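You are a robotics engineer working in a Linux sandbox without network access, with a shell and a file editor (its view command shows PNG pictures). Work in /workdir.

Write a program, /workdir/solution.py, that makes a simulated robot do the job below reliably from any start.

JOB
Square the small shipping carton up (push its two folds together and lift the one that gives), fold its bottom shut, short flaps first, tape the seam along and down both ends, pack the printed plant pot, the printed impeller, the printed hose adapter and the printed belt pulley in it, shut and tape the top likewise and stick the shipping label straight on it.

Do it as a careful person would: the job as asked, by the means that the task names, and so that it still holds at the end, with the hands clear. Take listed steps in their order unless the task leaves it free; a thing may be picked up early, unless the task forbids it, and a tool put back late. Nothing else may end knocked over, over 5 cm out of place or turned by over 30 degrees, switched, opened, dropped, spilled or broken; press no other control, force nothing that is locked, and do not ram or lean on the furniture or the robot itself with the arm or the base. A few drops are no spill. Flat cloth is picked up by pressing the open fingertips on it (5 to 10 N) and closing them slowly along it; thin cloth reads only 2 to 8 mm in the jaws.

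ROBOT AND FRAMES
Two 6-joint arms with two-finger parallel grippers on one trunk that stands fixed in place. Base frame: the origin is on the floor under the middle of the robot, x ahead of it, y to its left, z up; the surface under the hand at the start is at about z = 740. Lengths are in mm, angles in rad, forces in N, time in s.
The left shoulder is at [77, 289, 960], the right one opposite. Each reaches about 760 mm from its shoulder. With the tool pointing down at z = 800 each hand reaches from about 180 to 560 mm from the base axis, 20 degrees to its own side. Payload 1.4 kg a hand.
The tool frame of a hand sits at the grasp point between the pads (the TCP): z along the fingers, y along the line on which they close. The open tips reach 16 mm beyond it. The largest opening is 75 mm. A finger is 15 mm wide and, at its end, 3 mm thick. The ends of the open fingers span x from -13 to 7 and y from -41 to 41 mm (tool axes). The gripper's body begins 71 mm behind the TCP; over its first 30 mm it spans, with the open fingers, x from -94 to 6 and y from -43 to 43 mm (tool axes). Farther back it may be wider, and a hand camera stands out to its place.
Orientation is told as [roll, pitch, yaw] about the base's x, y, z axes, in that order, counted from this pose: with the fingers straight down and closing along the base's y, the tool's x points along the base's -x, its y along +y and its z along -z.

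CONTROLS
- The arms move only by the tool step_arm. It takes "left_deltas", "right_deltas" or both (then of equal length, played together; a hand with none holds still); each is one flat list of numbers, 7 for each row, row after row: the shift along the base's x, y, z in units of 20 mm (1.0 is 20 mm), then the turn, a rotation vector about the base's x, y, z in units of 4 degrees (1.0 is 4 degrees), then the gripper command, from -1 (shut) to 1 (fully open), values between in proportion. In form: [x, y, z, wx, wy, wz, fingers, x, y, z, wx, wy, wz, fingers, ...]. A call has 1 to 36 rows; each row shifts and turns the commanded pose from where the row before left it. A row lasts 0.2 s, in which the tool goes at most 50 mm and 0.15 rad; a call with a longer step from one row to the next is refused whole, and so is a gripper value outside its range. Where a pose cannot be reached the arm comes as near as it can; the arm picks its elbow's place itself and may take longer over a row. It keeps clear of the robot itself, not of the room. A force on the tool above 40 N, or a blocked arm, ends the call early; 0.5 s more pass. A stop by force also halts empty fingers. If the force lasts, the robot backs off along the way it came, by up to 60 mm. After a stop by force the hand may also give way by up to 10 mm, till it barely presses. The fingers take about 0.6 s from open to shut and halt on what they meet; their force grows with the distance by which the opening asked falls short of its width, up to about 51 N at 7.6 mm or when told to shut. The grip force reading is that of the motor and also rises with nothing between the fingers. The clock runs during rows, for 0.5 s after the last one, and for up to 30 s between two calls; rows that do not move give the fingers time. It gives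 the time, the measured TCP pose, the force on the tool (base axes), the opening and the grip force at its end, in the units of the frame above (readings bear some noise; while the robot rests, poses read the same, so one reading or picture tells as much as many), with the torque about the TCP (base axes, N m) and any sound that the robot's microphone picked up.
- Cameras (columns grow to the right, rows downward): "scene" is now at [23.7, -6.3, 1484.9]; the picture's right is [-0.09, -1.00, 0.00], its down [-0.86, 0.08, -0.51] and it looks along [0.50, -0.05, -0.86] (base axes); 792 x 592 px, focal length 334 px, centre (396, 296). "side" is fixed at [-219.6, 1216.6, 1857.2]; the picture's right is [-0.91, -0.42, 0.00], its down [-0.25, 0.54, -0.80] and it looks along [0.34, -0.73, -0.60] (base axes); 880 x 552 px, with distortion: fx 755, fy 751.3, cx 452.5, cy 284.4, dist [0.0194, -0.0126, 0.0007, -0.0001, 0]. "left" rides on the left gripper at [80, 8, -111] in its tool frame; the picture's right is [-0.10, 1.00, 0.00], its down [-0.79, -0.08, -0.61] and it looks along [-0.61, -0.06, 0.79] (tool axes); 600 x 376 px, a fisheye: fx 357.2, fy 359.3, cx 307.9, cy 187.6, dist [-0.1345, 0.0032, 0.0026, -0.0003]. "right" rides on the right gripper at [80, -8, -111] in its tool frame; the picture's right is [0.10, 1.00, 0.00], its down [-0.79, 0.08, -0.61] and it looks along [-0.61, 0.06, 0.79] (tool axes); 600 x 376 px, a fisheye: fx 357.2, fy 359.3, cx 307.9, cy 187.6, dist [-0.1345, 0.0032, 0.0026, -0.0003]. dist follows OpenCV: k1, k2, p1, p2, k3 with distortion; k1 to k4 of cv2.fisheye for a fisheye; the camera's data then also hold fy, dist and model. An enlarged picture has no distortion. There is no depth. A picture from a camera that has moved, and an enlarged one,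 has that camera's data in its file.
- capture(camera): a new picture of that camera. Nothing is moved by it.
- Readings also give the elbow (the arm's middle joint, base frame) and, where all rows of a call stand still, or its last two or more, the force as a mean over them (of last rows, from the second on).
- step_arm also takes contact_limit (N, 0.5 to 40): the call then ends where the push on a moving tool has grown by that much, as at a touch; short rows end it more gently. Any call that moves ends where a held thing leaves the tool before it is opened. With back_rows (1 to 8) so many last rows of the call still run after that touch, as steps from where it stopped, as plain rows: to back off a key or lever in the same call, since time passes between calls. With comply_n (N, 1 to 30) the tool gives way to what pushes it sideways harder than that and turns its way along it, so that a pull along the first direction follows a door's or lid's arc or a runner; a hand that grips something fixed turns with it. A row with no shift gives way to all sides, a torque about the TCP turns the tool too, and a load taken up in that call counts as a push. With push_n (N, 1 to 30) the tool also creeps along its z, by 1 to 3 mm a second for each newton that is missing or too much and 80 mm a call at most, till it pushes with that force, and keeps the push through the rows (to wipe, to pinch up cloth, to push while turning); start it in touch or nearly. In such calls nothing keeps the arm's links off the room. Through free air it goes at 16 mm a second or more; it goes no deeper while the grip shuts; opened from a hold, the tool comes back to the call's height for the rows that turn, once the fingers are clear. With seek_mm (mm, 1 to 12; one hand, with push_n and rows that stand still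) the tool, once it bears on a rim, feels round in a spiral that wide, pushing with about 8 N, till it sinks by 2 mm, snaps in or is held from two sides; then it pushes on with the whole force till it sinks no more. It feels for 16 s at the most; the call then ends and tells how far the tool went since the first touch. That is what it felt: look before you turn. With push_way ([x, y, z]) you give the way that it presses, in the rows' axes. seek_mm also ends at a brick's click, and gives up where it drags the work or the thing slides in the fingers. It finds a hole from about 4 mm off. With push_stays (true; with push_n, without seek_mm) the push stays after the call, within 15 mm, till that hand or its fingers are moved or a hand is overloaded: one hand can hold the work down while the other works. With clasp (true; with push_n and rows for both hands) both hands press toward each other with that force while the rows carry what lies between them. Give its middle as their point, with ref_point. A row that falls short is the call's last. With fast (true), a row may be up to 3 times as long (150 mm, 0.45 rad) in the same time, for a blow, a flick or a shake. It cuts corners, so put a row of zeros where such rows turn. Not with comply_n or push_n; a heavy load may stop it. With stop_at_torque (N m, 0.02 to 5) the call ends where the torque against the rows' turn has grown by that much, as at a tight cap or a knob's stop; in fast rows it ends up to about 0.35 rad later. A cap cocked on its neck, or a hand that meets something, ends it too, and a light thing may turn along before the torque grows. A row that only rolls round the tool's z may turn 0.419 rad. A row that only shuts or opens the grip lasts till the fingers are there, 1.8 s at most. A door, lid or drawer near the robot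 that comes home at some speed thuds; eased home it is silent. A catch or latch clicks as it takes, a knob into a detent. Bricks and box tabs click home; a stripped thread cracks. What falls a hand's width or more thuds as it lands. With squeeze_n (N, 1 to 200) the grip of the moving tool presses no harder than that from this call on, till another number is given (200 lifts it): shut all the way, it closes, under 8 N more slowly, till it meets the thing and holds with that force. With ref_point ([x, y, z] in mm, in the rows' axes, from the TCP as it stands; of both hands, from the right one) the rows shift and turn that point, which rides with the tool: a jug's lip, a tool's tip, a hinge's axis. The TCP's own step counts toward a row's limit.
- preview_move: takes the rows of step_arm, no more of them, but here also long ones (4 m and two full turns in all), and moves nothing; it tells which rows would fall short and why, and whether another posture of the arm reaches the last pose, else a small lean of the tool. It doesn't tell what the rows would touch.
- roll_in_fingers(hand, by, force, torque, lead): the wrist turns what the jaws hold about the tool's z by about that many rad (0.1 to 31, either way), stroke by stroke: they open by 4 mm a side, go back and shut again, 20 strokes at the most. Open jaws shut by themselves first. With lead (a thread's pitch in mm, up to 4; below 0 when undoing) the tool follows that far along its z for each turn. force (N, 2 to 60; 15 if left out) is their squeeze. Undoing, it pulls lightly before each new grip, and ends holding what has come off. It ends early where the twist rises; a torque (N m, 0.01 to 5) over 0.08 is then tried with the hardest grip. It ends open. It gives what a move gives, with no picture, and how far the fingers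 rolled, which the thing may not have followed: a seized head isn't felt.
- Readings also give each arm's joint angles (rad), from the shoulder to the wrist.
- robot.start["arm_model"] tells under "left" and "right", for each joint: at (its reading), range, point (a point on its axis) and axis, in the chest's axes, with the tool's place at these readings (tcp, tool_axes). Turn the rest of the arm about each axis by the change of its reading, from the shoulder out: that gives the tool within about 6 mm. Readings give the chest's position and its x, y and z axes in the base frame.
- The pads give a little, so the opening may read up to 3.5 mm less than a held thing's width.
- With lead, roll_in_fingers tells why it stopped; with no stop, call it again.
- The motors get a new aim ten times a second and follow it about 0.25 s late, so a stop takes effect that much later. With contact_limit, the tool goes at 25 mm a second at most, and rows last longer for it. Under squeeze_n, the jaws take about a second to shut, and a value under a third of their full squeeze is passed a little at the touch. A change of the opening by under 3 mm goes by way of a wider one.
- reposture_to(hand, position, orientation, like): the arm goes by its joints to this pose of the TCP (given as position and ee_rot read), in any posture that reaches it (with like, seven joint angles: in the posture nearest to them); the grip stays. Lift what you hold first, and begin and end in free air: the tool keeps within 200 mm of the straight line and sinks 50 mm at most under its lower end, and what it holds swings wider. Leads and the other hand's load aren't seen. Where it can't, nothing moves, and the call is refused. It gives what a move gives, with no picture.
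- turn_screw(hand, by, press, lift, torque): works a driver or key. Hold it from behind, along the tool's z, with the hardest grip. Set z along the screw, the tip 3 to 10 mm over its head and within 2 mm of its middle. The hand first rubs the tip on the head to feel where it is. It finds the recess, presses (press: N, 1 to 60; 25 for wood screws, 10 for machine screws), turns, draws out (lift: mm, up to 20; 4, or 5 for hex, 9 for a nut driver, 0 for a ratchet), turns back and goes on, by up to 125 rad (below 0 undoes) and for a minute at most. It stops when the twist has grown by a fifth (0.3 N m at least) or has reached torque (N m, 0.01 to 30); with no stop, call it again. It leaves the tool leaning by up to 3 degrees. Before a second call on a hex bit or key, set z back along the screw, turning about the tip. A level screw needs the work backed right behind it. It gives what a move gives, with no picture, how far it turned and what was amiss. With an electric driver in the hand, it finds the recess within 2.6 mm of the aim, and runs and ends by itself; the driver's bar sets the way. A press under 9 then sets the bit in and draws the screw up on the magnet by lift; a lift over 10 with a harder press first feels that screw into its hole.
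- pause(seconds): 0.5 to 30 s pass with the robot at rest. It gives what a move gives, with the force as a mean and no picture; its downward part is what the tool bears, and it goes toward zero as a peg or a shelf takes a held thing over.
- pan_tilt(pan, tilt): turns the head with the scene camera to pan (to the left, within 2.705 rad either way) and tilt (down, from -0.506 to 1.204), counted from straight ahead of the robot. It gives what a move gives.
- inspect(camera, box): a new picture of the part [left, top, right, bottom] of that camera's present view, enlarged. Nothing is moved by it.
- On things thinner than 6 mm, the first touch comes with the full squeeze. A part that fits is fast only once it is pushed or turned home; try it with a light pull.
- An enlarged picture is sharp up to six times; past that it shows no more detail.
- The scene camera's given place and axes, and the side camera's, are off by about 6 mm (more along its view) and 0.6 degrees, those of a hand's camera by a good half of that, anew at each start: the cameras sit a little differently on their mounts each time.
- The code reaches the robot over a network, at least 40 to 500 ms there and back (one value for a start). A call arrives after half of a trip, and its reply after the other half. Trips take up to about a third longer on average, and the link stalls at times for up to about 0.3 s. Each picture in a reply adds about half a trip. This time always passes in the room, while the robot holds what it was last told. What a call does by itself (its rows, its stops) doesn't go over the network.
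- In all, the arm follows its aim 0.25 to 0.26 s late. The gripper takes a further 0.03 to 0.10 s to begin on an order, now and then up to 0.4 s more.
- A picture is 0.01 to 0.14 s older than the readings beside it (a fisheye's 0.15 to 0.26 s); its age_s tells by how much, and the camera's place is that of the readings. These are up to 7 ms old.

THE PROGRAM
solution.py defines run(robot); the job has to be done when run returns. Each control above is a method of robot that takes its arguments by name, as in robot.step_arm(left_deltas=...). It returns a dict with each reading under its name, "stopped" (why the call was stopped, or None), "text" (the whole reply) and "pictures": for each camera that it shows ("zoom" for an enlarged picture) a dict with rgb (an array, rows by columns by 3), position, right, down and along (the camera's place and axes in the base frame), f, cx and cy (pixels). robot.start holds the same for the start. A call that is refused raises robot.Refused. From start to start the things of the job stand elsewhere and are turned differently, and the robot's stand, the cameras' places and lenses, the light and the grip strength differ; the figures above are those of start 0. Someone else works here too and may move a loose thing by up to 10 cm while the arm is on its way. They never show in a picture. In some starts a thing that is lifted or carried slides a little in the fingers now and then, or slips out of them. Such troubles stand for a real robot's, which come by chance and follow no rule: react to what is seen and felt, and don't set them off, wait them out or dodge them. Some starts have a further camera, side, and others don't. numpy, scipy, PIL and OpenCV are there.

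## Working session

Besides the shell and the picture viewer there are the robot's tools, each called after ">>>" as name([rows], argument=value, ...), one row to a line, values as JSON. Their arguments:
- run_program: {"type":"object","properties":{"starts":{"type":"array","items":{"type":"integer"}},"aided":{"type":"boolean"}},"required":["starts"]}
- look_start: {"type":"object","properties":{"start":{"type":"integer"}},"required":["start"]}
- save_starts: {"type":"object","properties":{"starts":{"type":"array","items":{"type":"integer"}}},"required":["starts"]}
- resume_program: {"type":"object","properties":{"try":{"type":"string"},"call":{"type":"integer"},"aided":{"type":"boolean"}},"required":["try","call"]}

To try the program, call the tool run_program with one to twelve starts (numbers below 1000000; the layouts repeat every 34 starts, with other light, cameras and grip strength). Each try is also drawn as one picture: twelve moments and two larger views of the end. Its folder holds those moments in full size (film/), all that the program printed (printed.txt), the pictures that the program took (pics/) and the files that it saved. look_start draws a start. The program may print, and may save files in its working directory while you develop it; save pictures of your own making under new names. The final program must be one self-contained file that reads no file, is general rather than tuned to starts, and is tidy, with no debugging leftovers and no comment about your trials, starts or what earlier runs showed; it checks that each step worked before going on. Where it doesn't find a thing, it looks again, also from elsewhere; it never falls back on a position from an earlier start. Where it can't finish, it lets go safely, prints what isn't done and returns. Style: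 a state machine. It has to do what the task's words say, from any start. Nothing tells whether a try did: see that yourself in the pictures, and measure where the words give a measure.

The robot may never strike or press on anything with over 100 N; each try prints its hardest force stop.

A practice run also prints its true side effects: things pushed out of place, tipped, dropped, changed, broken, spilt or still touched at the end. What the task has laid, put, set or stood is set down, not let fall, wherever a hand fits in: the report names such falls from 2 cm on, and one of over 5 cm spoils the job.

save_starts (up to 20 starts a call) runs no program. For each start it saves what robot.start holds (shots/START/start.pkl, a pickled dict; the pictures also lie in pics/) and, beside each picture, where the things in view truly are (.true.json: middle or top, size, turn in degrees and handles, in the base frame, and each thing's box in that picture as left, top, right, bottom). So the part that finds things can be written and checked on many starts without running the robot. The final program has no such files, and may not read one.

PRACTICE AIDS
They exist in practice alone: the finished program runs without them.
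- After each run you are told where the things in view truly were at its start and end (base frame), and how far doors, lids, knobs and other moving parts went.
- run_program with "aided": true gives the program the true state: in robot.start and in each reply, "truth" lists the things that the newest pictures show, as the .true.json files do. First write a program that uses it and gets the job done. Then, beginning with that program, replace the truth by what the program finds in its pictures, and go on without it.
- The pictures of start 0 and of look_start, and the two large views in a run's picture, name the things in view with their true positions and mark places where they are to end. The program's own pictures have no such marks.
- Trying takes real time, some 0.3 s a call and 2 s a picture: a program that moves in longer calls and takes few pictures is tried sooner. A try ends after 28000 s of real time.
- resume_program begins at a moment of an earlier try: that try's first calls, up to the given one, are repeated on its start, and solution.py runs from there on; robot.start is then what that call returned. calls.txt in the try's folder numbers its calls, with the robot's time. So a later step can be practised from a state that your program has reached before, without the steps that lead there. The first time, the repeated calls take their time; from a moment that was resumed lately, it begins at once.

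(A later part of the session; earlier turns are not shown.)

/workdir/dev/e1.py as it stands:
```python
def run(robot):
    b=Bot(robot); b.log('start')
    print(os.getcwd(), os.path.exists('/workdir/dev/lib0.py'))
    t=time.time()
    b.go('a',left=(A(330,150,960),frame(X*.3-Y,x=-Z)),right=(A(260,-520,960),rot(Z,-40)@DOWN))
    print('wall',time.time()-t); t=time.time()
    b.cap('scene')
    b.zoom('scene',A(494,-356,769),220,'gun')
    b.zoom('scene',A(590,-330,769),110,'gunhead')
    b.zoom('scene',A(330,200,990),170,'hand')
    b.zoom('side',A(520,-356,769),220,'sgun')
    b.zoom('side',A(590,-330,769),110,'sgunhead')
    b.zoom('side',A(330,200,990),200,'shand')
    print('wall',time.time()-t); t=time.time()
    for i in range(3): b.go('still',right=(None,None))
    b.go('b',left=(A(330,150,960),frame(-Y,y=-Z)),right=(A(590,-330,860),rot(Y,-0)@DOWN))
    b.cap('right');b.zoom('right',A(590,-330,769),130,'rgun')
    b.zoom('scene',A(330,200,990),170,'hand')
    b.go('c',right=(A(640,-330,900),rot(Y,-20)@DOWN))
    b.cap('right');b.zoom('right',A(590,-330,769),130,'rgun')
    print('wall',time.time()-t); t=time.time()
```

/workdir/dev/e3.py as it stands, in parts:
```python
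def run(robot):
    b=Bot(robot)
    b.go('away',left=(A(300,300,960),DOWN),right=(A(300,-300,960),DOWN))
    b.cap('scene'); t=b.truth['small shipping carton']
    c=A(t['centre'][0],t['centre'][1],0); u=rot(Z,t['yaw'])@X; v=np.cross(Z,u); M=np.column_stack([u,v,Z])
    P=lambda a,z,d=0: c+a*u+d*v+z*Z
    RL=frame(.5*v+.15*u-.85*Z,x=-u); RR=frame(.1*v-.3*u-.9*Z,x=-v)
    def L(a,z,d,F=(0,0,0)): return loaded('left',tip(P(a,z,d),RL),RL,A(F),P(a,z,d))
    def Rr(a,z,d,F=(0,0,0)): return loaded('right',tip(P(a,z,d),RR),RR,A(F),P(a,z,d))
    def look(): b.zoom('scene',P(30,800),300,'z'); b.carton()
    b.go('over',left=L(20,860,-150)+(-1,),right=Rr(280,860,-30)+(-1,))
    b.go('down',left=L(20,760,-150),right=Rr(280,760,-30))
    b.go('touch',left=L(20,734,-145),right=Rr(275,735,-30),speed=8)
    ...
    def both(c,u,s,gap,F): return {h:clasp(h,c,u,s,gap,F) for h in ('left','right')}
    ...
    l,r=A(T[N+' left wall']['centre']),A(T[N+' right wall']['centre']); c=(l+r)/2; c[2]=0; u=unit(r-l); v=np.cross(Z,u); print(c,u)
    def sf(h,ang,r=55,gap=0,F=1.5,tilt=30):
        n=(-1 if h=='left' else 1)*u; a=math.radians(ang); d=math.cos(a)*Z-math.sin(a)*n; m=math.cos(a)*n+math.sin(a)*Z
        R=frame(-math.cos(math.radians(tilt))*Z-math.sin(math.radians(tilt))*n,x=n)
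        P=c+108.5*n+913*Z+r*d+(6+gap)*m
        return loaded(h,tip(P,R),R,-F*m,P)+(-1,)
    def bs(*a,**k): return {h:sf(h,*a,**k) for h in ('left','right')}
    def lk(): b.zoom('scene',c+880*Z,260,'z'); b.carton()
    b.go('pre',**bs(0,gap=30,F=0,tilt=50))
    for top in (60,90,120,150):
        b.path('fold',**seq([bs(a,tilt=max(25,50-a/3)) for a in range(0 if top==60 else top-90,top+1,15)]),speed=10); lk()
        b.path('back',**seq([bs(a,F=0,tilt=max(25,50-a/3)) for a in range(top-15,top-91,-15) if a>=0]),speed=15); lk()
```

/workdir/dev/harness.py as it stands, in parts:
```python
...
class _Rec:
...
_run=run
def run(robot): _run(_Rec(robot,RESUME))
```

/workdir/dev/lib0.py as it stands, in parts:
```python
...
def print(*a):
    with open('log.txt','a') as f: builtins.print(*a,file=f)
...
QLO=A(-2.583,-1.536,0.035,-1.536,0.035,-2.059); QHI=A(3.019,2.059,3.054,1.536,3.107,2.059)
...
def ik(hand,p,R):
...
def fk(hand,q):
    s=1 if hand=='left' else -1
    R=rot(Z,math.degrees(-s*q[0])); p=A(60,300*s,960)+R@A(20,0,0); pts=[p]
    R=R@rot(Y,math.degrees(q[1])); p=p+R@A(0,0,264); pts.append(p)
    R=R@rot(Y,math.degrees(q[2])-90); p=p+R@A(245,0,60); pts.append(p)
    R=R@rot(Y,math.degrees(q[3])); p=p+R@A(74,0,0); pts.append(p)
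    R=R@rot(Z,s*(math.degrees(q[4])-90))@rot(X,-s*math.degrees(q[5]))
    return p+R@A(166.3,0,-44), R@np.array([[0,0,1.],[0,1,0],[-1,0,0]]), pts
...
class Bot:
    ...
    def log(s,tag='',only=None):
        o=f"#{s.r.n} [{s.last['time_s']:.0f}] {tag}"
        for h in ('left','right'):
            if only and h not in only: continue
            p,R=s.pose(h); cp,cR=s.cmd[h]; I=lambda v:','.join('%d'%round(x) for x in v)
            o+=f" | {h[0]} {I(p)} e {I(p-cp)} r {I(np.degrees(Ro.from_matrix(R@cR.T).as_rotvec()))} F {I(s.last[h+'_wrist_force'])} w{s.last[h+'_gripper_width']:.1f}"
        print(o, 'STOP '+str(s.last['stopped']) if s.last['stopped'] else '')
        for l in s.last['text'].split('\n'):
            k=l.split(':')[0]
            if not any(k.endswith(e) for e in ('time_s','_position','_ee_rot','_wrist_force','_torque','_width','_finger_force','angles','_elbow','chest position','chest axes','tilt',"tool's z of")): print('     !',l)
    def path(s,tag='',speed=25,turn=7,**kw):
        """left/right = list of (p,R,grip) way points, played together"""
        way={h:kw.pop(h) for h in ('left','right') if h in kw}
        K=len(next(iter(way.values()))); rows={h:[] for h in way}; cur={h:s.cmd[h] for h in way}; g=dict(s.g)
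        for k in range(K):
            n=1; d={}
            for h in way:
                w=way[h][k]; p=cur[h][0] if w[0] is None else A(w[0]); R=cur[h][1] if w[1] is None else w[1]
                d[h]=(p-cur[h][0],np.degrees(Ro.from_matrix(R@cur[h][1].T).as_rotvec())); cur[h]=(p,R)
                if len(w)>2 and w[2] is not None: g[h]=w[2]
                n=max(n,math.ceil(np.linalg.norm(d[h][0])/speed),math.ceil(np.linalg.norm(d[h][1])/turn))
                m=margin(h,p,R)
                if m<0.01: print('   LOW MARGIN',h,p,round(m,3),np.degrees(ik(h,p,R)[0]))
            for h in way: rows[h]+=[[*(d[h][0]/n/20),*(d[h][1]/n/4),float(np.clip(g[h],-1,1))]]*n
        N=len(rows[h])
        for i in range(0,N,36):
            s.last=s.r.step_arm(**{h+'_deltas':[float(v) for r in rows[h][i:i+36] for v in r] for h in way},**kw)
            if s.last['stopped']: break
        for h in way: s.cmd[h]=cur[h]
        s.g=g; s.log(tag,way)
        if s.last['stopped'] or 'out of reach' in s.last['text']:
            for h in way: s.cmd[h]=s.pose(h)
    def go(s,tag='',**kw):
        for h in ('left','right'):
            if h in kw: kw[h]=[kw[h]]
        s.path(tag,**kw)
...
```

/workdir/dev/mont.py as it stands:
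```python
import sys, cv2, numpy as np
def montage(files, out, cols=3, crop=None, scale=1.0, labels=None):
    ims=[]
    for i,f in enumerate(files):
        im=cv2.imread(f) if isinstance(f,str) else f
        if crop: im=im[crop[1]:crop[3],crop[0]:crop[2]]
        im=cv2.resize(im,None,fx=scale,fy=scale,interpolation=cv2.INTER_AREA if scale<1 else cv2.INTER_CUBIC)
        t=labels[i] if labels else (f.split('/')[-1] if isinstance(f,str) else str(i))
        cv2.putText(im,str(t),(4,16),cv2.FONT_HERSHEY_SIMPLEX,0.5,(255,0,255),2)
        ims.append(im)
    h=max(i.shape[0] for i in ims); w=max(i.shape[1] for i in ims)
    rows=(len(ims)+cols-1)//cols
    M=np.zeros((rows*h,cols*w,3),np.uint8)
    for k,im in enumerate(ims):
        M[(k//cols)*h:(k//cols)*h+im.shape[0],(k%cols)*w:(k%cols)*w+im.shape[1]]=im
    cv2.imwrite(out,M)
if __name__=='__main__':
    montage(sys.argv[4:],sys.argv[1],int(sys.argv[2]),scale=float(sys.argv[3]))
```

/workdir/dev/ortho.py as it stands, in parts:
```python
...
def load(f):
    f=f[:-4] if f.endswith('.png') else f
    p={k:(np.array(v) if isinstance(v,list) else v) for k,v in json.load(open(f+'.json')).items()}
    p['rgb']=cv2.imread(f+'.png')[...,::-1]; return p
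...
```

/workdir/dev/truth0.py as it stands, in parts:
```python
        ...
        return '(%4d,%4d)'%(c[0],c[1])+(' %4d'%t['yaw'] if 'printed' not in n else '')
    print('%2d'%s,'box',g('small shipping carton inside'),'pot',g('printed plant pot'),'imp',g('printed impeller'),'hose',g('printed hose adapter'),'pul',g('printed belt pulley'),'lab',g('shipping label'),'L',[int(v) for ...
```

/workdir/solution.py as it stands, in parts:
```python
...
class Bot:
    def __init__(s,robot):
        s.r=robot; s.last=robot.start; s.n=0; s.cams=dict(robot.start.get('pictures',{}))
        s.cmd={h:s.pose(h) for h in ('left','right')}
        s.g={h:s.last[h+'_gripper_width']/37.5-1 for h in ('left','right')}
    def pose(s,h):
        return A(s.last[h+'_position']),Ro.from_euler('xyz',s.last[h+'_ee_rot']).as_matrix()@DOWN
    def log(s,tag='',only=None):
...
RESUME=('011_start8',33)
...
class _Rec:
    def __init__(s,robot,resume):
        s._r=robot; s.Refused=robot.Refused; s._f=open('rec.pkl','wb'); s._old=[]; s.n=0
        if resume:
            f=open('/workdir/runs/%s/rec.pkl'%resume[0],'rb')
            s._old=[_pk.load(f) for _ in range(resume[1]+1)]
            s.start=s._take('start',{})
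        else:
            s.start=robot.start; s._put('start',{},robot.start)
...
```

>>> resume_program(try="011_start8", call=33, aided=true)

```text
start 8: the program ran to its end; ended at 108 s after 29 calls; force stops 0; side effects: none; picture: runs/013_start8/film.png
truly, at the start (base frame, mm): small shipping carton middle [424.0, -26.0, 742.0], turned -79.0 degrees; printed plant pot middle [364.0, 359.0, 764.0], turned -7.0 degrees; small shipping carton inside top [380.0, -34.0, 818.0], turned -79.0 degrees; printed impeller middle [611.0, 130.0, 753.0], turned 91.0 degrees; printed hose adapter middle [311.0, -262.0, 759.0], turned 70.0 degrees; printed belt pulley middle [319.0, -412.0, 751.0], turned -21.0 degrees; shipping label middle [567.0, 278.0, 815.0], turned -43.0 degrees; small shipping carton back bottom flap middle [365.0, -190.0, 751.0], turned to 0.0 degrees (shut 90.0, open 0.0); cooling duct middle [355.0, 482.0, 750.0], turned -90.0 degrees; steel thumb nut middle [350.0, 600.0, 749.0], turned -90.0 degrees; small shipping carton back wall middle [452.0, -173.0, 751.0], turned to 178.0 degrees (shut 90.0, open 0.0); silicone heater cover middle [440.0, 470.0, 751.0], turned -90.0 degrees; small shipping carton front bottom flap middle [337.0, -43.0, 742.0], turned to 0.0 degrees (shut 90.0, open 0.0); small shipping carton left bottom flap middle [334.0, -7.0, 748.0], turned to 0.0 degrees (shut 90.0, open 0.0); clogged nozzle middle [520.0, 484.0, 764.0], turned -90.0 degrees; small shipping carton back top flap middle [539.0, -157.0, 751.0], turned to 0.0 degrees (shut 90.0, open 0.0)
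truly, at the end (base frame, mm): small shipping carton middle [342.0, 3.0, 866.0], turned -88.0 degrees; printed plant pot middle [364.0, 359.0, 764.0], turned -7.0 degrees; small shipping carton inside top [419.0, 5.0, 911.0], turned -88.0 degrees; printed impeller middle [611.0, 130.0, 753.0], turned 91.0 degrees; printed hose adapter middle [311.0, -262.0, 759.0], turned 70.0 degrees; printed belt pulley middle [319.0, -412.0, 751.0], turned -21.0 degrees; shipping label middle [567.0, 278.0, 815.0], turned -43.0 degrees; small shipping carton right wall middle [422.0, -110.0, 866.0], turned to 87.9 degrees (shut 90.0, open 0.0); small shipping carton left wall middle [417.0, 114.0, 866.0], turned to 87.9 degrees (shut 90.0, open 0.0); small shipping carton left bottom flap middle [417.0, 114.0, 951.0], turned to -0.0 degrees (shut 90.0, open 0.0); small shipping carton right bottom flap middle [422.0, -110.0, 951.0], turned to -0.0 degrees (shut 90.0, open 0.0); small shipping carton right top flap middle [422.0, -110.0, 782.0], turned to -0.0 degrees (shut 90.0, open 0.0); small shipping carton left top flap middle [416.0, 114.0, 782.0], turned to 0.0 degrees (shut 90.0, open 0.0); small shipping carton back wall middle [496.0, 1.0, 866.0], turned to 92.1 degrees (shut 90.0, open 0.0); small shipping carton back bottom flap middle [496.0, 1.0, 955.0], turned to 0.1 degrees (shut 90.0, open 0.0); small shipping carton front bottom flap middle [342.0, 3.0, 955.0], turned to 0.0 degrees (shut 90.0, open 0.0)
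truly, parts that move: small shipping carton back bottom flap turns from 90 (shut) to 0 (open) degrees: 0 at the start, 0 to 0.1 on the way, 0.1 at the end; small shipping carton back wall turns from 90 (shut) to 0 (open) degrees: 178 at the start, 90.8 to 178 on the way, 92.1 at the end; small shipping carton front bottom flap turns from 90 (shut) to 0 (open) degrees: 0 at the start, -0.1 to 0 on the way, 0 at the end; small shipping carton left bottom flap turns from 90 (shut) to 0 (open) degrees: 0 at the start, 0 to 0 on the way, -0 at the end; small shipping carton back top flap turns from 90 (shut) to 0 (open) degrees: 0 at the start, 0 to 0 on the way, 0 at the end; small shipping carton right bottom flap turns from 90 (shut) to 0 (open) degrees: -0 at the start, -0 to -0 on the way, -0 at the end; small shipping carton right wall turns from 90 (shut) to 0 (open) degrees: 88.5 at the start, 86.9 to 89.2 on the way, 87.9 at the end; small shipping carton right top flap turns from 90 (shut) to 0 (open) degrees: -0 at the start, -0 to -0 on the way, -0 at the end
```

```bash
cd /workdir; ./lg; d=$(ls -d runs/* | tail -1); python3 dev/mont.py view/a.png 4 0.45 $d/1[3-9]_z.png $d/2*_z.png
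```

```text
runs/013_start8 20:49:14
==== live from call 33
   carton: =([446, 4, 742], -85, 0) bb=0.1 bw=91.4 lb=-0 lt=0 lw=88.6 rb=-0 rt=-0
#34 [79] pre | l 416,176,952 e 2,2,4 r 0,0,0 F 1,2,5 w60.1 | r 446,-168,950 e 1,1,2 r 0,0,-1 F 1,-2,3 w60.1 
#35 [81] down | l 416,156,839 e 0,2,3 r 0,0,0 F -2,2,3 w60.1 | r 442,-148,838 e -1,1,2 r 0,0,0 F -5,0,4 w60.1 
#36 [83] squeeze | l 416,130,840 e 5,12,2 r 0,0,2 F 1,8,-5 w60.1 | r 441,-122,840 e 10,-10,2 r 0,-1,-3 F 0,-7,3 w60.1 
   carton: =([450, 7, 742], -85, 0) bb=0.1 bt=0 bw=90.8 lb=-0 lt=0 lw=89.2 rb=-0 rt=-0 rw=89.2
#38 [87] turn | l 428,129,926 e 4,11,-7 r 2,0,2 F -1,5,0 w60.3 | r 441,-124,925 e 7,-11,-7 r -2,0,-3 F -7,-3,-1 w60.1 
   carton: =([379, 1, 843], -86, 46) bb=0.1 bt=0 bw=93.1 lb=-0 lt=0 lw=86.9 rb=-0 rt=-0 rw=86.9
#40 [91] turn | l 438,128,903 e 3,13,-4 r 2,0,0 F -9,4,1 w60.1 | r 437,-125,900 e 2,-10,-7 r -3,-1,0 F -5,-5,-1 w60.1 
   carton: =([344, 3, 883], -89, 90) bb=0.1 bt=0 bw=92.3 lb=-0 lt=0 lw=87.7 rb=-0 rt=-0 rw=87.7
#42 [93] set | l 440,128,887 e 4,13,1 r 2,-1,0 F -1,5,2 w60.3 | r 439,-125,883 e 3,-10,-4 r -3,-1,0 F 0,-7,1 w60.1 
   carton: =([346, 3, 866], -89, 90) bb=0.1 bt=0 bw=92.5 lb=-0 lt=0 lw=87.6 rb=-0 rt=-0 rw=87.5
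#44 [95] let | l 439,156,886 e 1,-1,3 r 0,0,0 F -4,-1,0 w60.1 | r 438,-154,885 e 0,4,2 r 0,0,0 F -2,2,0 w60.1 
   carton: =([342, 3, 866], -88, 90) bb=0.1 bw=92.1 fb=0 lb=-0 lt=0 lw=87.9 rb=-0 rt=-0 rw=87.9
[419.5   2.    0. ] [ 0. -1.  0.]
#46 [97] pre | l 435,159,899 e 19,0,-79 r -16,-107,-73 F 3,1,-1 w0.0 | r 435,-155,898 e 12,0,-80 r 18,-107,73 F -6,2,1 w0.0 
     ! left hand out of reach, approached as far as the arm can: row 5 (row 5: joint 6 at its end (1 is at the shoulder); short by 3.0 mm and 0.087 rad)
     ! right hand out of reach, approached as far as the arm can: row 5 (row 5: joint 6 at its end (1 is at the shoulder); short by 4.0 mm and 0.122 rad)
#47 [98] fold | l 435,159,900 e 18,87,-56 r -27,-95,-91 F 1,1,-1 w0.0 | r 434,-155,900 e 15,-87,-56 r 29,-94,91 F -1,-1,0 w0.0 
     ! left hand out of reach, approached as far as the arm can: row 1 (row 1: joint 6 at its end (1 is at the shoulder); short by 5.0 mm and 0.105 rad)
     ! right hand out of reach, approached as far as the arm can: row 1 (row 1: joint 6 at its end (1 is at the shoulder); short by 5.0 mm and 0.105 rad)
   carton: =([342, 3, 866], -88, 90) bb=0.1 bw=92.1 fb=0 lb=-0 lt=0 lw=87.9 rb=-0 rt=-0 rw=87.9
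#49 [100] back | l 433,160,900 e 17,31,-78 r -16,-106,-72 F -6,-4,0 w0.0 | r 434,-156,900 e 12,-31,-78 r 18,-106,72 F -6,4,2 w0.0 
     ! left hand out of reach, approached as far as the arm can: row 1 (row 1: joint 6 at its end (1 is at the shoulder); short by 6.0 mm and 0.122 rad)
     ! right hand out of reach, approached as far as the arm can: row 1 (row 1: joint 6 at its end (1 is at the shoulder); short by 6.0 mm and 0.122 rad)
   carton: =([342, 3, 866], -88, 90) bb=0.1 bw=92.1 fb=0 lb=-0 lt=0 lw=87.9 rb=-0 rt=-0 rw=87.9
#51 [101] fold | l 433,161,901 e 17,97,-28 r -31,-90,-95 F -1,-1,-1 w0.0 | r 434,-157,901 e 15,-96,-28 r 32,-89,96 F 0,0,0 w0.0 
     ! left hand out of reach, approached as far as the arm can: row 1 (row 1: joint 6 at its end (1 is at the shoulder); short by 5.0 mm and 0.105 rad)
     ! right hand out of reach, approached as far as the arm can: row 1 (row 1: joint 6 at its end (1 is at the shoulder); short by 5.0 mm and 0.105 rad)
   carton: =([342, 3, 866], -88, 90) bb=0.1 bw=92.1 fb=0 lb=-0 lt=0 lw=87.9 rb=-0 rt=-0 rw=87.9
#53 [102] back | l 434,162,903 e 17,33,-75 r -17,-105,-71 F -2,-2,0 w0.0 | r 433,-157,902 e 11,-32,-77 r 18,-106,72 F -7,5,2 w0.0 
     ! left hand out of reach, approached as far as the arm can: row 1 (row 1: joint 6 at its end (1 is at the shoulder); short by 6.0 mm and 0.105 rad)
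     ! right hand out of reach, approached as far as the arm can: row 1 (row 1: joint 6 at its end (1 is at the shoulder); short by 6.0 mm and 0.105 rad)
   carton: =([342, 3, 866], -88, 90) bb=0.1 bw=92.1 fb=0 lb=-0 lt=0 lw=87.9 rb=-0 rt=-0 rw=87.9
#55 [104] fold | l 434,162,903 e 19,89,3 r -32,-89,-95 F 2,0,0 w0.0 | r 434,-158,902 e 15,-90,2 r 33,-88,95 F -3,0,0 w0.0 
     ! left hand out of reach, approached as far as the arm can: row 1 (row 1: joint 6 at its end (1 is at the shoulder); short by 6.0 mm and 0.122 rad)
     ! right hand out of reach, approached as far as the arm can: row 1 (row 1: joint 6 at its end (1 is at the shoulder); short by 6.0 mm and 0.105 rad)
   carton: =([342, 3, 866], -88, 90) bb=0.1 bw=92.1 fb=0 lb=-0 lt=0 lw=87.9 rb=-0 rt=-0 rw=87.9
#57 [105] back | l 433,162,904 e 15,64,-72 r -22,-100,-80 F -3,-1,0 w0.0 | r 434,-158,902 e 12,-64,-73 r 24,-99,80 F 1,1,0 w0.0 
     ! left hand out of reach, approached as far as the arm can: row 1 (row 1: joint 6 at its end (1 is at the shoulder); short by 6.0 mm and 0.105 rad)
     ! right hand out of reach, approached as far as the arm can: row 1 (row 1: joint 6 at its end (1 is at the shoulder); short by 6.0 mm and 0.105 rad)
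   carton: =([342, 3, 866], -88, 90) bb=0.1 bw=92.1 fb=0 lb=-0 lt=0 lw=87.9 rb=-0 rt=-0 rw=87.9
#59 [107] fold | l 433,163,903 e 18,70,25 r -32,-89,-96 F 0,0,-1 w0.0 | r 434,-159,903 e 14,-70,25 r 33,-88,95 F -2,2,0 w0.0 
     ! left hand out of reach, approached as far as the arm can: row 1 (row 1: joint 6 at its end (1 is at the shoulder); short by 6.0 mm and 0.122 rad)
     ! right hand out of reach, approached as far as the arm can: row 1 (row 1: joint 6 at its end (1 is at the shoulder); short by 6.0 mm and 0.122 rad)
   carton: =([342, 3, 866], -88, 90) bb=0.1 bw=92.1 fb=0 lb=-0 lt=0 lw=87.9 rb=-0 rt=-0 rw=87.9
#61 [108] back | l 433,164,903 e 15,90,-56 r -28,-93,-89 F 0,0,-1 w0.0 | r 434,-160,903 e 13,-90,-56 r 29,-92,89 F 5,-2,0 w0.0 
     ! left hand out of reach, approached as far as the arm can: row 1 (row 1: joint 6 at its end (1 is at the shoulder); short by 5.0 mm and 0.122 rad)
     ! right hand out of reach, approached as far as the arm can: row 1 (row 1: joint 6 at its end (1 is at the shoulder); short by 6.0 mm and 0.122 rad)
   carton: =([342, 3, 866], -88, 90) bb=0.1 bw=92.1 fb=0 lb=-0 lt=0 lw=87.9 rb=-0 rt=-0 rw=87.9
```

View /workdir/view/a.png

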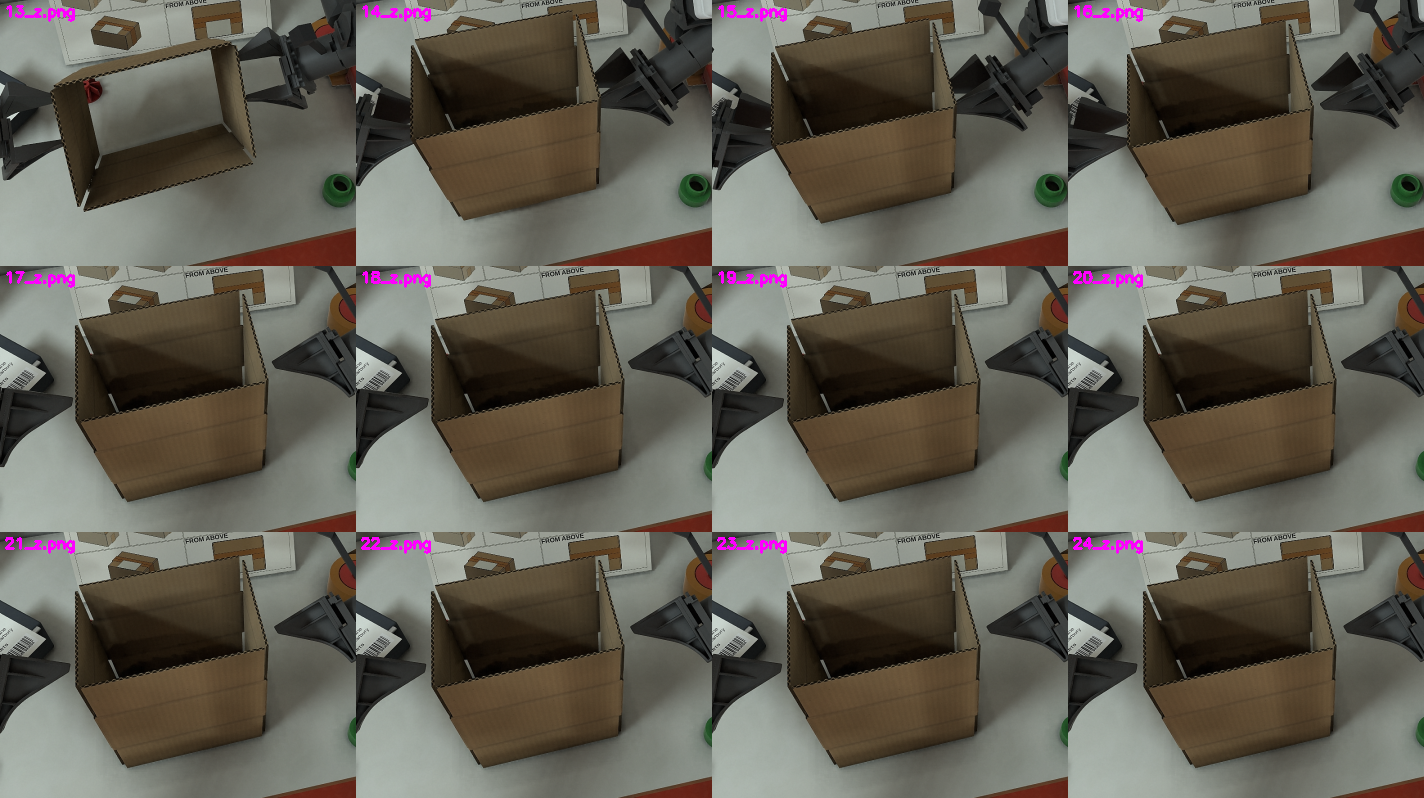

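```bash
cd /workdir; cat >> dev/lib0.py <<'E'
def jway(h,a,b_,n):
    qa,qb=[np.clip(ik(h,*w[:2])[0],QLO,QHI) for w in (a,b_)]; out=[]
    ea,eb=a[0]-fk(h,qa)[0],b_[0]-fk(h,qb)[0]
    for s in np.arange(1,n+1)/n:
        p,R,_=fk(h,qa+(qb-qa)*s); out.append((p+ea+(eb-ea)*s,R)+tuple(b_[2:]))
    out[-1]=b_; return out
def swing(s,tag='',speed=40,turn=8,**kw):
    way={h:kw.pop(h) for h in ('left','right') if h in kw}
    way={h:w if isinstance(w,list) else [w] for h,w in way.items()}; cur=dict(s.cmd); out={h:[] for h in way}
    for k in range(len(next(iter(way.values())))):
        n=1
        for h in way:
            w=[cur[h]]+jway(h,cur[h],way[h][k],12)
            n=max(n,max(np.linalg.norm(a[0]-c[0]) for a,c in zip(w,w[1:]))*12/speed,max(np.degrees(Ro.from_matrix(a[1]@c[1].T).magnitude()) for a,c in zip(w,w[1:]))*12/turn)
        for h in way: out[h]+=jway(h,cur[h],way[h][k],math.ceil(n*1.05)); cur[h]=way[h][k]
    s.path(tag,speed=speed,turn=turn,**out,**kw)
Bot.swing=swing
def seq(l): return {h:[w[h] for w in l] for h in l[0]}
E
python3 - <<'E'
s=open('dev/e3.py').read()
s=s.replace("    b.go('pre',**bs(0,gap=30,F=0,tilt=50))\n","    b.go('out',**both(c1+950*Z,u1,1,60,0))\n    b.swing('pre',**bs(0,gap=60,F=0,tilt=50))\n")
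open('dev/e3.py','w').write(s)
s=open('dev/lib0.py').read()
s=s.replace("""        if s.last['stopped'] or 'out of reach' in s.last['text']:
""","""        if 'out of reach' in s.last['text'] and 'live' in open('log.txt').read()+('' if RESUME else 'live'): raise SystemExit
        if s.last['stopped'] or 'out of reach' in s.last['text']:
""")
open('dev/lib0.py','w').write(s)
s=open('dev/harness.py').read()
s=s.replace("def run(robot): _run(_Rec(robot,RESUME))","""def run(robot):
    try: _run(_Rec(robot,RESUME))
    except SystemExit: print('ABORTED')
    except Exception:
        import traceback; print(traceback.format_exc())""")
open('dev/harness.py','w').write(s)
E
./mk e3 013 45
```

```text
('013_start8',45)
20:49:55
```

>>> resume_program(try="013_start8", call=45, aided=true)

```text
start 8: the program ran to its end; ended at 98 s after 1 calls; force stops 0; side effects: none; picture: runs/014_start8/film.png
truly, at the start (base frame, mm): small shipping carton middle [424.0, -26.0, 742.0], turned -79.0 degrees; printed plant pot middle [364.0, 359.0, 764.0], turned -7.0 degrees; small shipping carton inside top [380.0, -34.0, 818.0], turned -79.0 degrees; printed impeller middle [611.0, 130.0, 753.0], turned 91.0 degrees; printed hose adapter middle [311.0, -262.0, 759.0], turned 70.0 degrees; printed belt pulley middle [319.0, -412.0, 751.0], turned -21.0 degrees; shipping label middle [567.0, 278.0, 815.0], turned -43.0 degrees; small shipping carton back bottom flap middle [365.0, -190.0, 751.0], turned to 0.0 degrees (shut 90.0, open 0.0); cooling duct middle [355.0, 482.0, 750.0], turned -90.0 degrees; steel thumb nut middle [350.0, 600.0, 749.0], turned -90.0 degrees; small shipping carton back wall middle [452.0, -173.0, 751.0], turned to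 178.0 degrees (shut 90.0, open 0.0); silicone heater cover middle [440.0, 470.0, 751.0], turned -90.0 degrees; small shipping carton front bottom flap middle [337.0, -43.0, 742.0], turned to 0.0 degrees (shut 90.0, open 0.0); small shipping carton left bottom flap middle [334.0, -7.0, 748.0], turned to 0.0 degrees (shut 90.0, open 0.0); clogged nozzle middle [520.0, 484.0, 764.0], turned -90.0 degrees; small shipping carton back top flap middle [539.0, -157.0, 751.0], turned to 0.0 degrees (shut 90.0, open 0.0)
truly, at the end (base frame, mm): small shipping carton middle [342.0, 3.0, 866.0], turned -88.0 degrees; printed plant pot middle [364.0, 359.0, 764.0], turned -7.0 degrees; small shipping carton inside top [419.0, 5.0, 911.0], turned -88.0 degrees; printed impeller middle [611.0, 130.0, 753.0], turned 91.0 degrees; printed hose adapter middle [311.0, -262.0, 759.0], turned 70.0 degrees; printed belt pulley middle [319.0, -412.0, 751.0], turned -21.0 degrees; shipping label middle [567.0, 278.0, 815.0], turned -43.0 degrees; small shipping carton left bottom flap middle [417.0, 114.0, 951.0], turned to -0.0 degrees (shut 90.0, open 0.0); small shipping carton right bottom flap middle [422.0, -110.0, 951.0], turned to -0.0 degrees (shut 90.0, open 0.0); small shipping carton left wall middle [417.0, 114.0, 866.0], turned to 87.9 degrees (shut 90.0, open 0.0); small shipping carton right wall middle [422.0, -110.0, 866.0], turned to 87.9 degrees (shut 90.0, open 0.0); small shipping carton left top flap middle [416.0, 114.0, 782.0], turned to 0.0 degrees (shut 90.0, open 0.0); small shipping carton right top flap middle [422.0, -110.0, 782.0], turned to -0.0 degrees (shut 90.0, open 0.0); small shipping carton back bottom flap middle [496.0, 1.0, 955.0], turned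 to 0.1 degrees (shut 90.0, open 0.0); small shipping carton back wall middle [496.0, 1.0, 866.0], turned to 92.1 degrees (shut 90.0, open 0.0); small shipping carton front bottom flap middle [342.0, 3.0, 955.0], turned to 0.0 degrees (shut 90.0, open 0.0)
truly, parts that move: small shipping carton back bottom flap turns from 90 (shut) to 0 (open) degrees: 0 at the start, 0 to 0.1 on the way, 0.1 at the end; small shipping carton back wall turns from 90 (shut) to 0 (open) degrees: 178 at the start, 90.8 to 178 on the way, 92.1 at the end; small shipping carton front bottom flap turns from 90 (shut) to 0 (open) degrees: 0 at the start, -0.1 to 0 on the way, 0 at the end; small shipping carton left bottom flap turns from 90 (shut) to 0 (open) degrees: 0 at the start, 0 to 0 on the way, -0 at the end; small shipping carton back top flap turns from 90 (shut) to 0 (open) degrees: 0 at the start, 0 to 0 on the way, 0 at the end; small shipping carton right bottom flap turns from 90 (shut) to 0 (open) degrees: -0 at the start, -0 to -0 on the way, -0 at the end; small shipping carton right wall turns from 90 (shut) to 0 (open) degrees: 88.5 at the start, 86.9 to 89.2 on the way, 87.9 at the end; small shipping carton right top flap turns from 90 (shut) to 0 (open) degrees: -0 at the start, -0 to -0 on the way, -0 at the end
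```

```bash
cd /workdir; ./lg; d=$(ls -d runs/* | tail -1); python3 dev/mont.py view/a.png 4 0.45 $d/1[7-9]_z.png $d/2*_z.png
```

```text
runs/014_start8 20:50:42
==== live from call 45
   carton: =([342, 3, 866], -88, 90) bb=0.1 bw=92.1 fb=0 lb=-0 lt=0 lw=87.9 rb=-0 rt=-0 rw=87.9
[419.5   2.    0. ] [ 0. -1.  0.]
   LOW MARGIN left [438.2 187.1 966.8] -0.088 [-7.9 44.7 79.  93.  32.1 76.5]
   LOW MARGIN right [ 438.2 -187.1  966.8] -0.088 [-7.9 44.7 79.  93.  32.1 76.5]
#46 [98] out | l 438,178,943 e 0,-9,-23 r 0,1,0 F -1,-1,-1 w60.1 | r 437,-177,949 e -1,10,-18 r 0,1,0 F 1,0,-1 w60.1 
     ! left hand out of reach, approached as far as the arm can: row 4 (row 4: joint 4 at its end (1 is at the shoulder); short by 24.0 mm and 0.0 rad)
     ! right hand out of reach, approached as far as the arm can: row 4 (row 4: joint 4 at its end (1 is at the shoulder); short by 16.0 mm and 0.0 rad)
ABORTED[ WARN:0@0.008] global loadsave.cpp:275 findDecoder imread_('runs/014_start8/1[7-9]_z.png'): can't open/read file: check file path/integrity
Traceback (most recent call last):
  File "/workdir/dev/mont.py", line 18, in <module>
    montage(sys.argv[4:],sys.argv[1],int(sys.argv[2]),scale=float(sys.argv[3]))
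    ~~~~~~~^^^^^^^^^^^^^^^^^^^^^^^^^^^^^^^^^^^^^^^^^^^^^^^^^^^^^^^^^^^^^^^^^^^^
  File "/workdir/dev/mont.py", line 7, in montage
    im=cv2.resize(im,None,fx=scale,fy=scale,interpolation=cv2.INTER_AREA if scale<1 else cv2.INTER_CUBIC)
cv2.error: OpenCV(4.12.0) /io/opencv/modules/imgproc/src/resize.cpp:4208: error: (-215:Assertion failed) !ssize.empty() in function 'resize'
```

View /workdir/view/a.png

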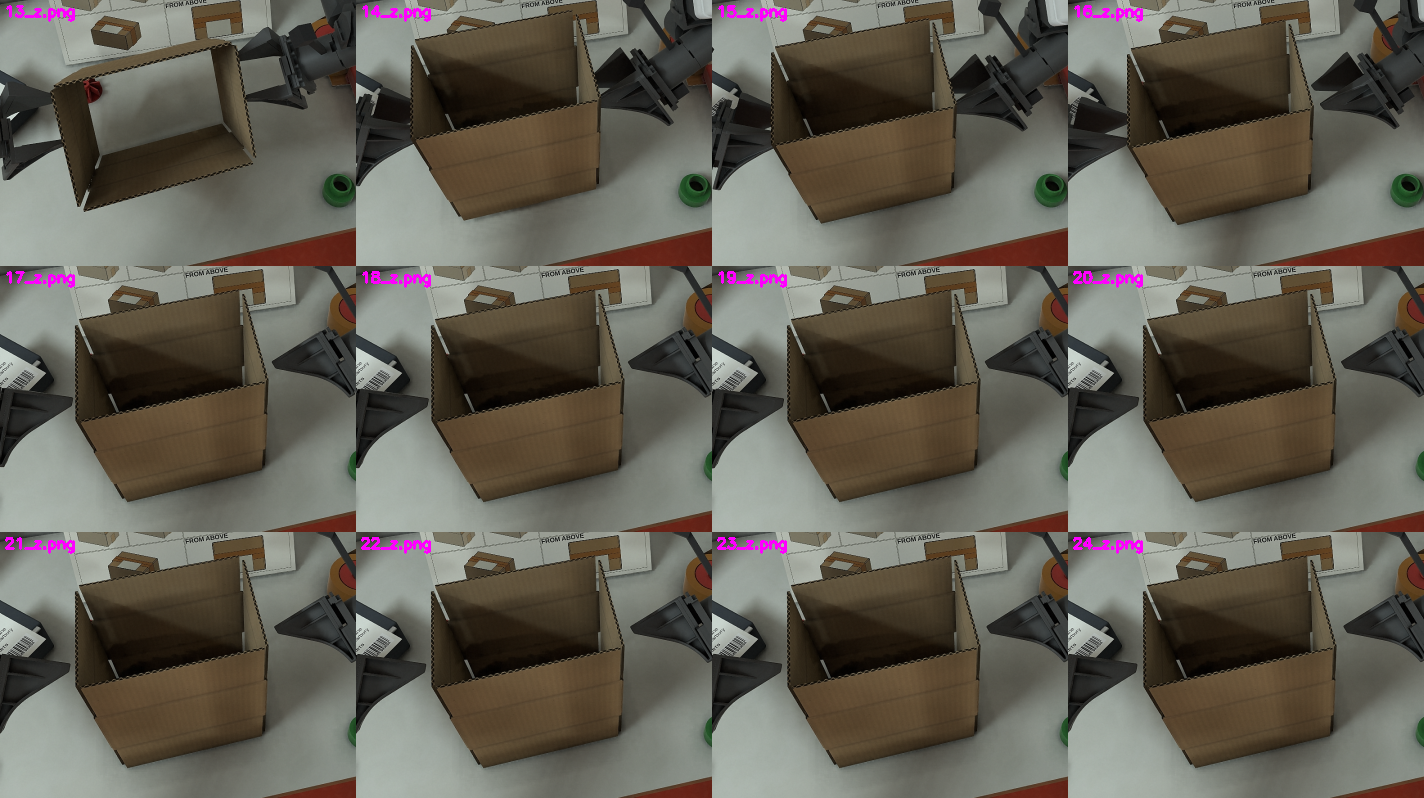

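```bash
cd /workdir; cat > dev/dry.py <<'E'
"""runs solution.py against a robot that follows its commands exactly"""
import sys, os, pickle, shutil, copy, numpy as np, cv2
from scipy.spatial.transform import Rotation as Ro
shutil.rmtree('/tmp/dry',ignore_errors=True); os.makedirs('/tmp/dry'); os.chdir('/tmp/dry')
g={'__name__':'sol'}; exec(compile(open('/workdir/solution.py').read(),'solution.py','exec'),g)
class Fake:
    class Refused(Exception): pass
    def __init__(s):
        R=g['RESUME']; s.pics={}; s.truth=[]
        if R:
            f=open('/workdir/runs/%s/rec.pkl'%R[0],'rb')
            for _ in range(R[1]+1):
                n,k,r=pickle.load(f)
                if not isinstance(r,dict): continue
                if 'left_position' in r: s.st={k:v for k,v in r.items() if k!='pictures'}
                for c,p in r['pictures'].items(): s.pics[c]=p
                if r['pictures']: s.truth=r.get('truth',[])
            s.pics={c:{**p,'rgb':cv2.imdecode(p['rgb'],-1)} for c,p in s.pics.items()}
            s.start=None
        else:
            s.start=pickle.load(open('/workdir/shots/%s/start.pkl'%sys.argv[1],'rb')); s.st=dict(s.start); s.pics=dict(s.start['pictures'])
        s.st['text']=''; s.st['stopped']=None; s.st['pictures']={}
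    def step_arm(s,**kw):
        st=dict(s.st)
        for h in ('left','right'):
            if h+'_deltas' not in kw: continue
            rows=np.array(kw[h+'_deltas']).reshape(-1,7); p=np.array(st[h+'_position'],float); R=Ro.from_euler('xyz',st[h+'_ee_rot']); worst=9
            assert len(rows)<=36
            for r in rows:
                assert np.linalg.norm(r[:3])<=2.5 and np.linalg.norm(r[3:6])*4<=8.59,r
                p=p+r[:3]*20; R=Ro.from_rotvec(np.radians(r[3:6]*4))*R
                worst=min(worst,g['margin'](h,p,R.as_matrix()@g['DOWN']))
            if worst<0.03: g['print']('   DRY margin',h,round(worst,2))
            st[h+'_position']=p; st[h+'_ee_rot']=R.as_euler('xyz'); st[h+'_gripper_width']=(rows[-1,6]+1)*37.5
        st['time_s']+=len(rows)*.2+.7; s.st=st; return st
    def capture(s,camera): return {**s.st,'pictures':{camera:s.pics.get(camera,s.pics['scene'])},'truth':s.truth}
    def inspect(s,camera,box): return {**s.st,'pictures':{'zoom':s.pics.get('zoom',s.pics['scene'])},'truth':s.truth}
    def __getattr__(s,n): return lambda **k: s.st
g['run'](Fake())
t=open('log.txt').read(); t=t[t.find('==== live'):] if '==== live' in t else t
L=t.split('\n'); out=[]
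for i,l in enumerate(L):
    if l.startswith('#'):
        if i and not L[i-1].startswith(('#','   carton','====')): out.append(l[:l.find('|')])
    elif not l.startswith('   carton'): out.append(l)
print('\n'.join(x[:200] for x in out[-40:])); print('last:',[l for l in L if l.startswith('#')][-1][:40])
E
sed -i 's|; echo $R; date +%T|; echo $R; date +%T; [ -z "$NODRY" ] \&\& python3 dev/dry.py 8|' mk
python3 - <<'E'
s=open('dev/e3.py').read()
s=s.replace("b.go('out',**both(c1+950*Z,u1,1,60,0))","b.go('out',**both(c1+880*Z,u1,1,70,0))")
open('dev/e3.py','w').write(s)
E
./mk e3 013 45
```

```text
('013_start8',45)
20:51:13
==== live from call 45
[419.5   2.    0. ] [ 0. -1.  0.]
#46 [96] out 
     ! 
#47 [102] pre 
     ! 
#48 [106] fold 
     ! 
     ! 
     ! 
     ! 
     ! 
     ! 
     ! 
     ! 

last: #62 [126] back | l 419,73,963 e 1,-1,3 r
```

```bash
cd /workdir; sed -i "s|            if not any(k.endswith(e)|            if l and not any(k.endswith(e)|" dev/lib0.py; ./mk e3 013 45
```

```text
('013_start8',45)
20:51:23
==== live from call 45
[419.5   2.    0. ] [ 0. -1.  0.]
#46 [96] out 

last: #62 [126] back | l 419,73,963 e 1,-1,3 r
```

>>> resume_program(try="013_start8", call=45, aided=true)

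```text
start 8: the program ran to its end; ended at 132 s after 18 calls; force stops 0; side effects: none; picture: runs/015_start8/film.png
truly, at the start (base frame, mm): small shipping carton middle [424.0, -26.0, 742.0], turned -79.0 degrees; printed plant pot middle [364.0, 359.0, 764.0], turned -7.0 degrees; small shipping carton inside top [380.0, -34.0, 818.0], turned -79.0 degrees; printed impeller middle [611.0, 130.0, 753.0], turned 91.0 degrees; printed hose adapter middle [311.0, -262.0, 759.0], turned 70.0 degrees; printed belt pulley middle [319.0, -412.0, 751.0], turned -21.0 degrees; shipping label middle [567.0, 278.0, 815.0], turned -43.0 degrees; small shipping carton back bottom flap middle [365.0, -190.0, 751.0], turned to 0.0 degrees (shut 90.0, open 0.0); cooling duct middle [355.0, 482.0, 750.0], turned -90.0 degrees; steel thumb nut middle [350.0, 600.0, 749.0], turned -90.0 degrees; small shipping carton back wall middle [452.0, -173.0, 751.0], turned to 178.0 degrees (shut 90.0, open 0.0); silicone heater cover middle [440.0, 470.0, 751.0], turned -90.0 degrees; small shipping carton front bottom flap middle [337.0, -43.0, 742.0], turned to 0.0 degrees (shut 90.0, open 0.0); small shipping carton left bottom flap middle [334.0, -7.0, 748.0], turned to 0.0 degrees (shut 90.0, open 0.0); clogged nozzle middle [520.0, 484.0, 764.0], turned -90.0 degrees; small shipping carton back top flap middle [539.0, -157.0, 751.0], turned to 0.0 degrees (shut 90.0, open 0.0)
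truly, at the end (base frame, mm): small shipping carton middle [344.0, 5.0, 866.0], turned -88.0 degrees; printed plant pot middle [364.0, 359.0, 764.0], turned -7.0 degrees; small shipping carton inside top [421.0, 7.0, 911.0], turned -88.0 degrees; printed impeller middle [611.0, 130.0, 753.0], turned 91.0 degrees; printed hose adapter middle [311.0, -262.0, 759.0], turned 70.0 degrees; printed belt pulley middle [319.0, -412.0, 751.0], turned -21.0 degrees; shipping label middle [567.0, 278.0, 815.0], turned -43.0 degrees; small shipping carton right bottom flap middle [425.0, -71.0, 923.0], turned to 75.5 degrees (shut 90.0, open 0.0); small shipping carton left bottom flap middle [418.0, 79.0, 922.0], turned to 76.6 degrees (shut 90.0, open 0.0); small shipping carton right wall middle [424.0, -108.0, 866.0], turned to 87.4 degrees (shut 90.0, open 0.0); small shipping carton left wall middle [418.0, 116.0, 866.0], turned to 87.4 degrees (shut 90.0, open 0.0); small shipping carton front bottom flap middle [344.0, 5.0, 955.0], turned to 0.0 degrees (shut 90.0, open 0.0); small shipping carton back bottom flap middle [498.0, 3.0, 955.0], turned to 0.1 degrees (shut 90.0, open 0.0); small shipping carton back wall middle [498.0, 3.0, 866.0], turned to 92.6 degrees (shut 90.0, open 0.0); small shipping carton right top flap middle [424.0, -108.0, 782.0], turned to -0.0 degrees (shut 90.0, open 0.0); small shipping carton left top flap middle [418.0, 116.0, 782.0], turned to -0.0 degrees (shut 90.0, open 0.0)
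truly, parts that move: small shipping carton back bottom flap turns from 90 (shut) to 0 (open) degrees: 0 at the start, 0 to 0.1 on the way, 0.1 at the end; small shipping carton back wall turns from 90 (shut) to 0 (open) degrees: 178 at the start, 92.1 to 178 on the way, 92.6 at the end; small shipping carton front bottom flap turns from 90 (shut) to 0 (open) degrees: 0 at the start, 0 to 0 on the way, 0 at the end; small shipping carton left bottom flap turns from 90 (shut) to 0 (open) degrees: 0 at the start, 0 to 143.9 on the way, 76.6 at the end; small shipping carton back top flap turns from 90 (shut) to 0 (open) degrees: 0 at the start, 0 to 0 on the way, 0 at the end; small shipping carton right wall turns from 90 (shut) to 0 (open) degrees: 87.9 at the start, 87.4 to 87.9 on the way, 87.4 at the end; small shipping carton left wall turns from 90 (shut) to 0 (open) degrees: 87.9 at the start, 87.4 to 87.9 on the way, 87.4 at the end; small shipping carton right bottom flap turns from 90 (shut) to 0 (open) degrees: -0 at the start, -0 to 141.9 on the way, 75.5 at the end
```

```bash
cd /workdir; ./lg; d=$(ls -d runs/* | tail -1); python3 dev/mont.py view/a.png 4 0.45 $d/1[7-9]_z.png $d/2*_z.png
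```

```text
runs/015_start8 20:52:13
==== live from call 45
   carton: =([342, 3, 866], -88, 90) bb=0.1 bw=92.1 fb=0 lb=-0 lt=0 lw=87.9 rb=-0 rt=-0 rw=87.9
[419.5   2.    0. ] [ 0. -1.  0.]
#46 [97] out | l 438,197,899 e 0,0,2 r 0,0,0 F -8,-5,2 w60.1 | r 438,-194,899 e 0,3,2 r 0,0,0 F -5,3,2 w60.1 
#47 [104] pre | l 417,191,979 e 2,2,0 r 0,0,1 F -4,-3,-2 w0.0 | r 424,-183,978 e 1,2,0 r 1,1,0 F -2,0,-1 w0.0 
#48 [108] fold | l 418,78,967 e 1,6,11 r 0,-1,1 F -3,4,1 w0.0 | r 423,-72,966 e 3,-4,10 r 0,-1,-1 F -1,-4,3 w0.0 
   carton: =([343, 5, 866], -88, 90) bb=0.1 bw=92.5 fb=0 lb=49.4 lt=0 lw=87.5 rb=49 rt=-0 rw=87.5
#50 [110] back | l 418,128,978 e 2,0,0 r 0,0,0 F -4,-2,-2 w0.0 | r 423,-121,977 e 0,4,-2 r 0,0,0 F -5,1,-2 w0.0 
   carton: =([343, 5, 866], -88, 90) bb=0.1 bw=92.5 fb=0 lb=23.1 lt=0 lw=87.5 rb=23 rt=-0 rw=87.5
#52 [114] fold | l 418,63,946 e 2,-2,17 r -2,-2,0 F 1,0,6 w0.0 | r 423,-56,945 e 4,4,16 r 2,-2,0 F 3,1,6 w0.0 
   carton: =([345, 5, 866], -88, 90) bb=0.1 bw=92.5 fb=0 lb=77.6 lt=-0 lw=87.5 rb=77.1 rt=-0 rw=87.5
#54 [117] back | l 417,128,978 e 0,-1,-1 r 0,0,0 F 6,0,2 w0.0 | r 424,-121,977 e 1,3,-1 r 0,0,0 F 3,1,0 w0.0 
   carton: =([345, 5, 866], -88, 90) bb=0.1 bw=92.6 fb=0 lb=38.8 lt=-0 lw=87.4 rb=38.5 rt=-0 rw=87.4
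#56 [122] fold | l 421,65,914 e 6,-8,14 r -2,-2,0 F 0,-1,4 w0.0 | r 423,-59,913 e 5,9,13 r 2,-2,0 F -5,-3,3 w0.0 
   carton: =([346, 5, 866], -88, 90) bb=0.1 bw=92.6 fb=0 lb=113.7 lt=-0 lw=87.4 rb=113.5 rt=-0 rw=87.4
#58 [124] back | l 418,98,975 e 1,0,-1 r 0,0,0 F 4,-1,1 w0.0 | r 423,-91,974 e 1,4,-2 r 0,0,0 F 4,1,2 w0.0 
   carton: =([344, 5, 866], -88, 90) bb=0.1 bw=92.6 fb=0 lb=59.6 lt=-0 lw=87.4 rb=59.3 rt=-0 rw=87.4
#60 [129] fold | l 421,78,888 e 6,-15,10 r -3,-2,-1 F 4,-4,4 w0.0 | r 426,-71,889 e 7,18,10 r 4,-2,1 F 2,2,2 w0.0 
   carton: =([345, 5, 866], -88, 90) bb=0.1 bw=92.6 fb=0 lb=143.9 lt=-0 lw=87.4 rb=141.9 rt=-0 rw=87.4
#62 [131] back | l 421,73,959 e 3,-1,0 r 0,0,0 F 6,-3,2 w0.0 | r 424,-67,957 e 2,3,-2 r 0,0,0 F 8,5,3 w0.0 
   carton: =([344, 5, 866], -88, 90) bb=0.1 bw=92.6 fb=0 lb=76.6 lt=-0 lw=87.4 rb=75.5 rt=-0 rw=87.4
```

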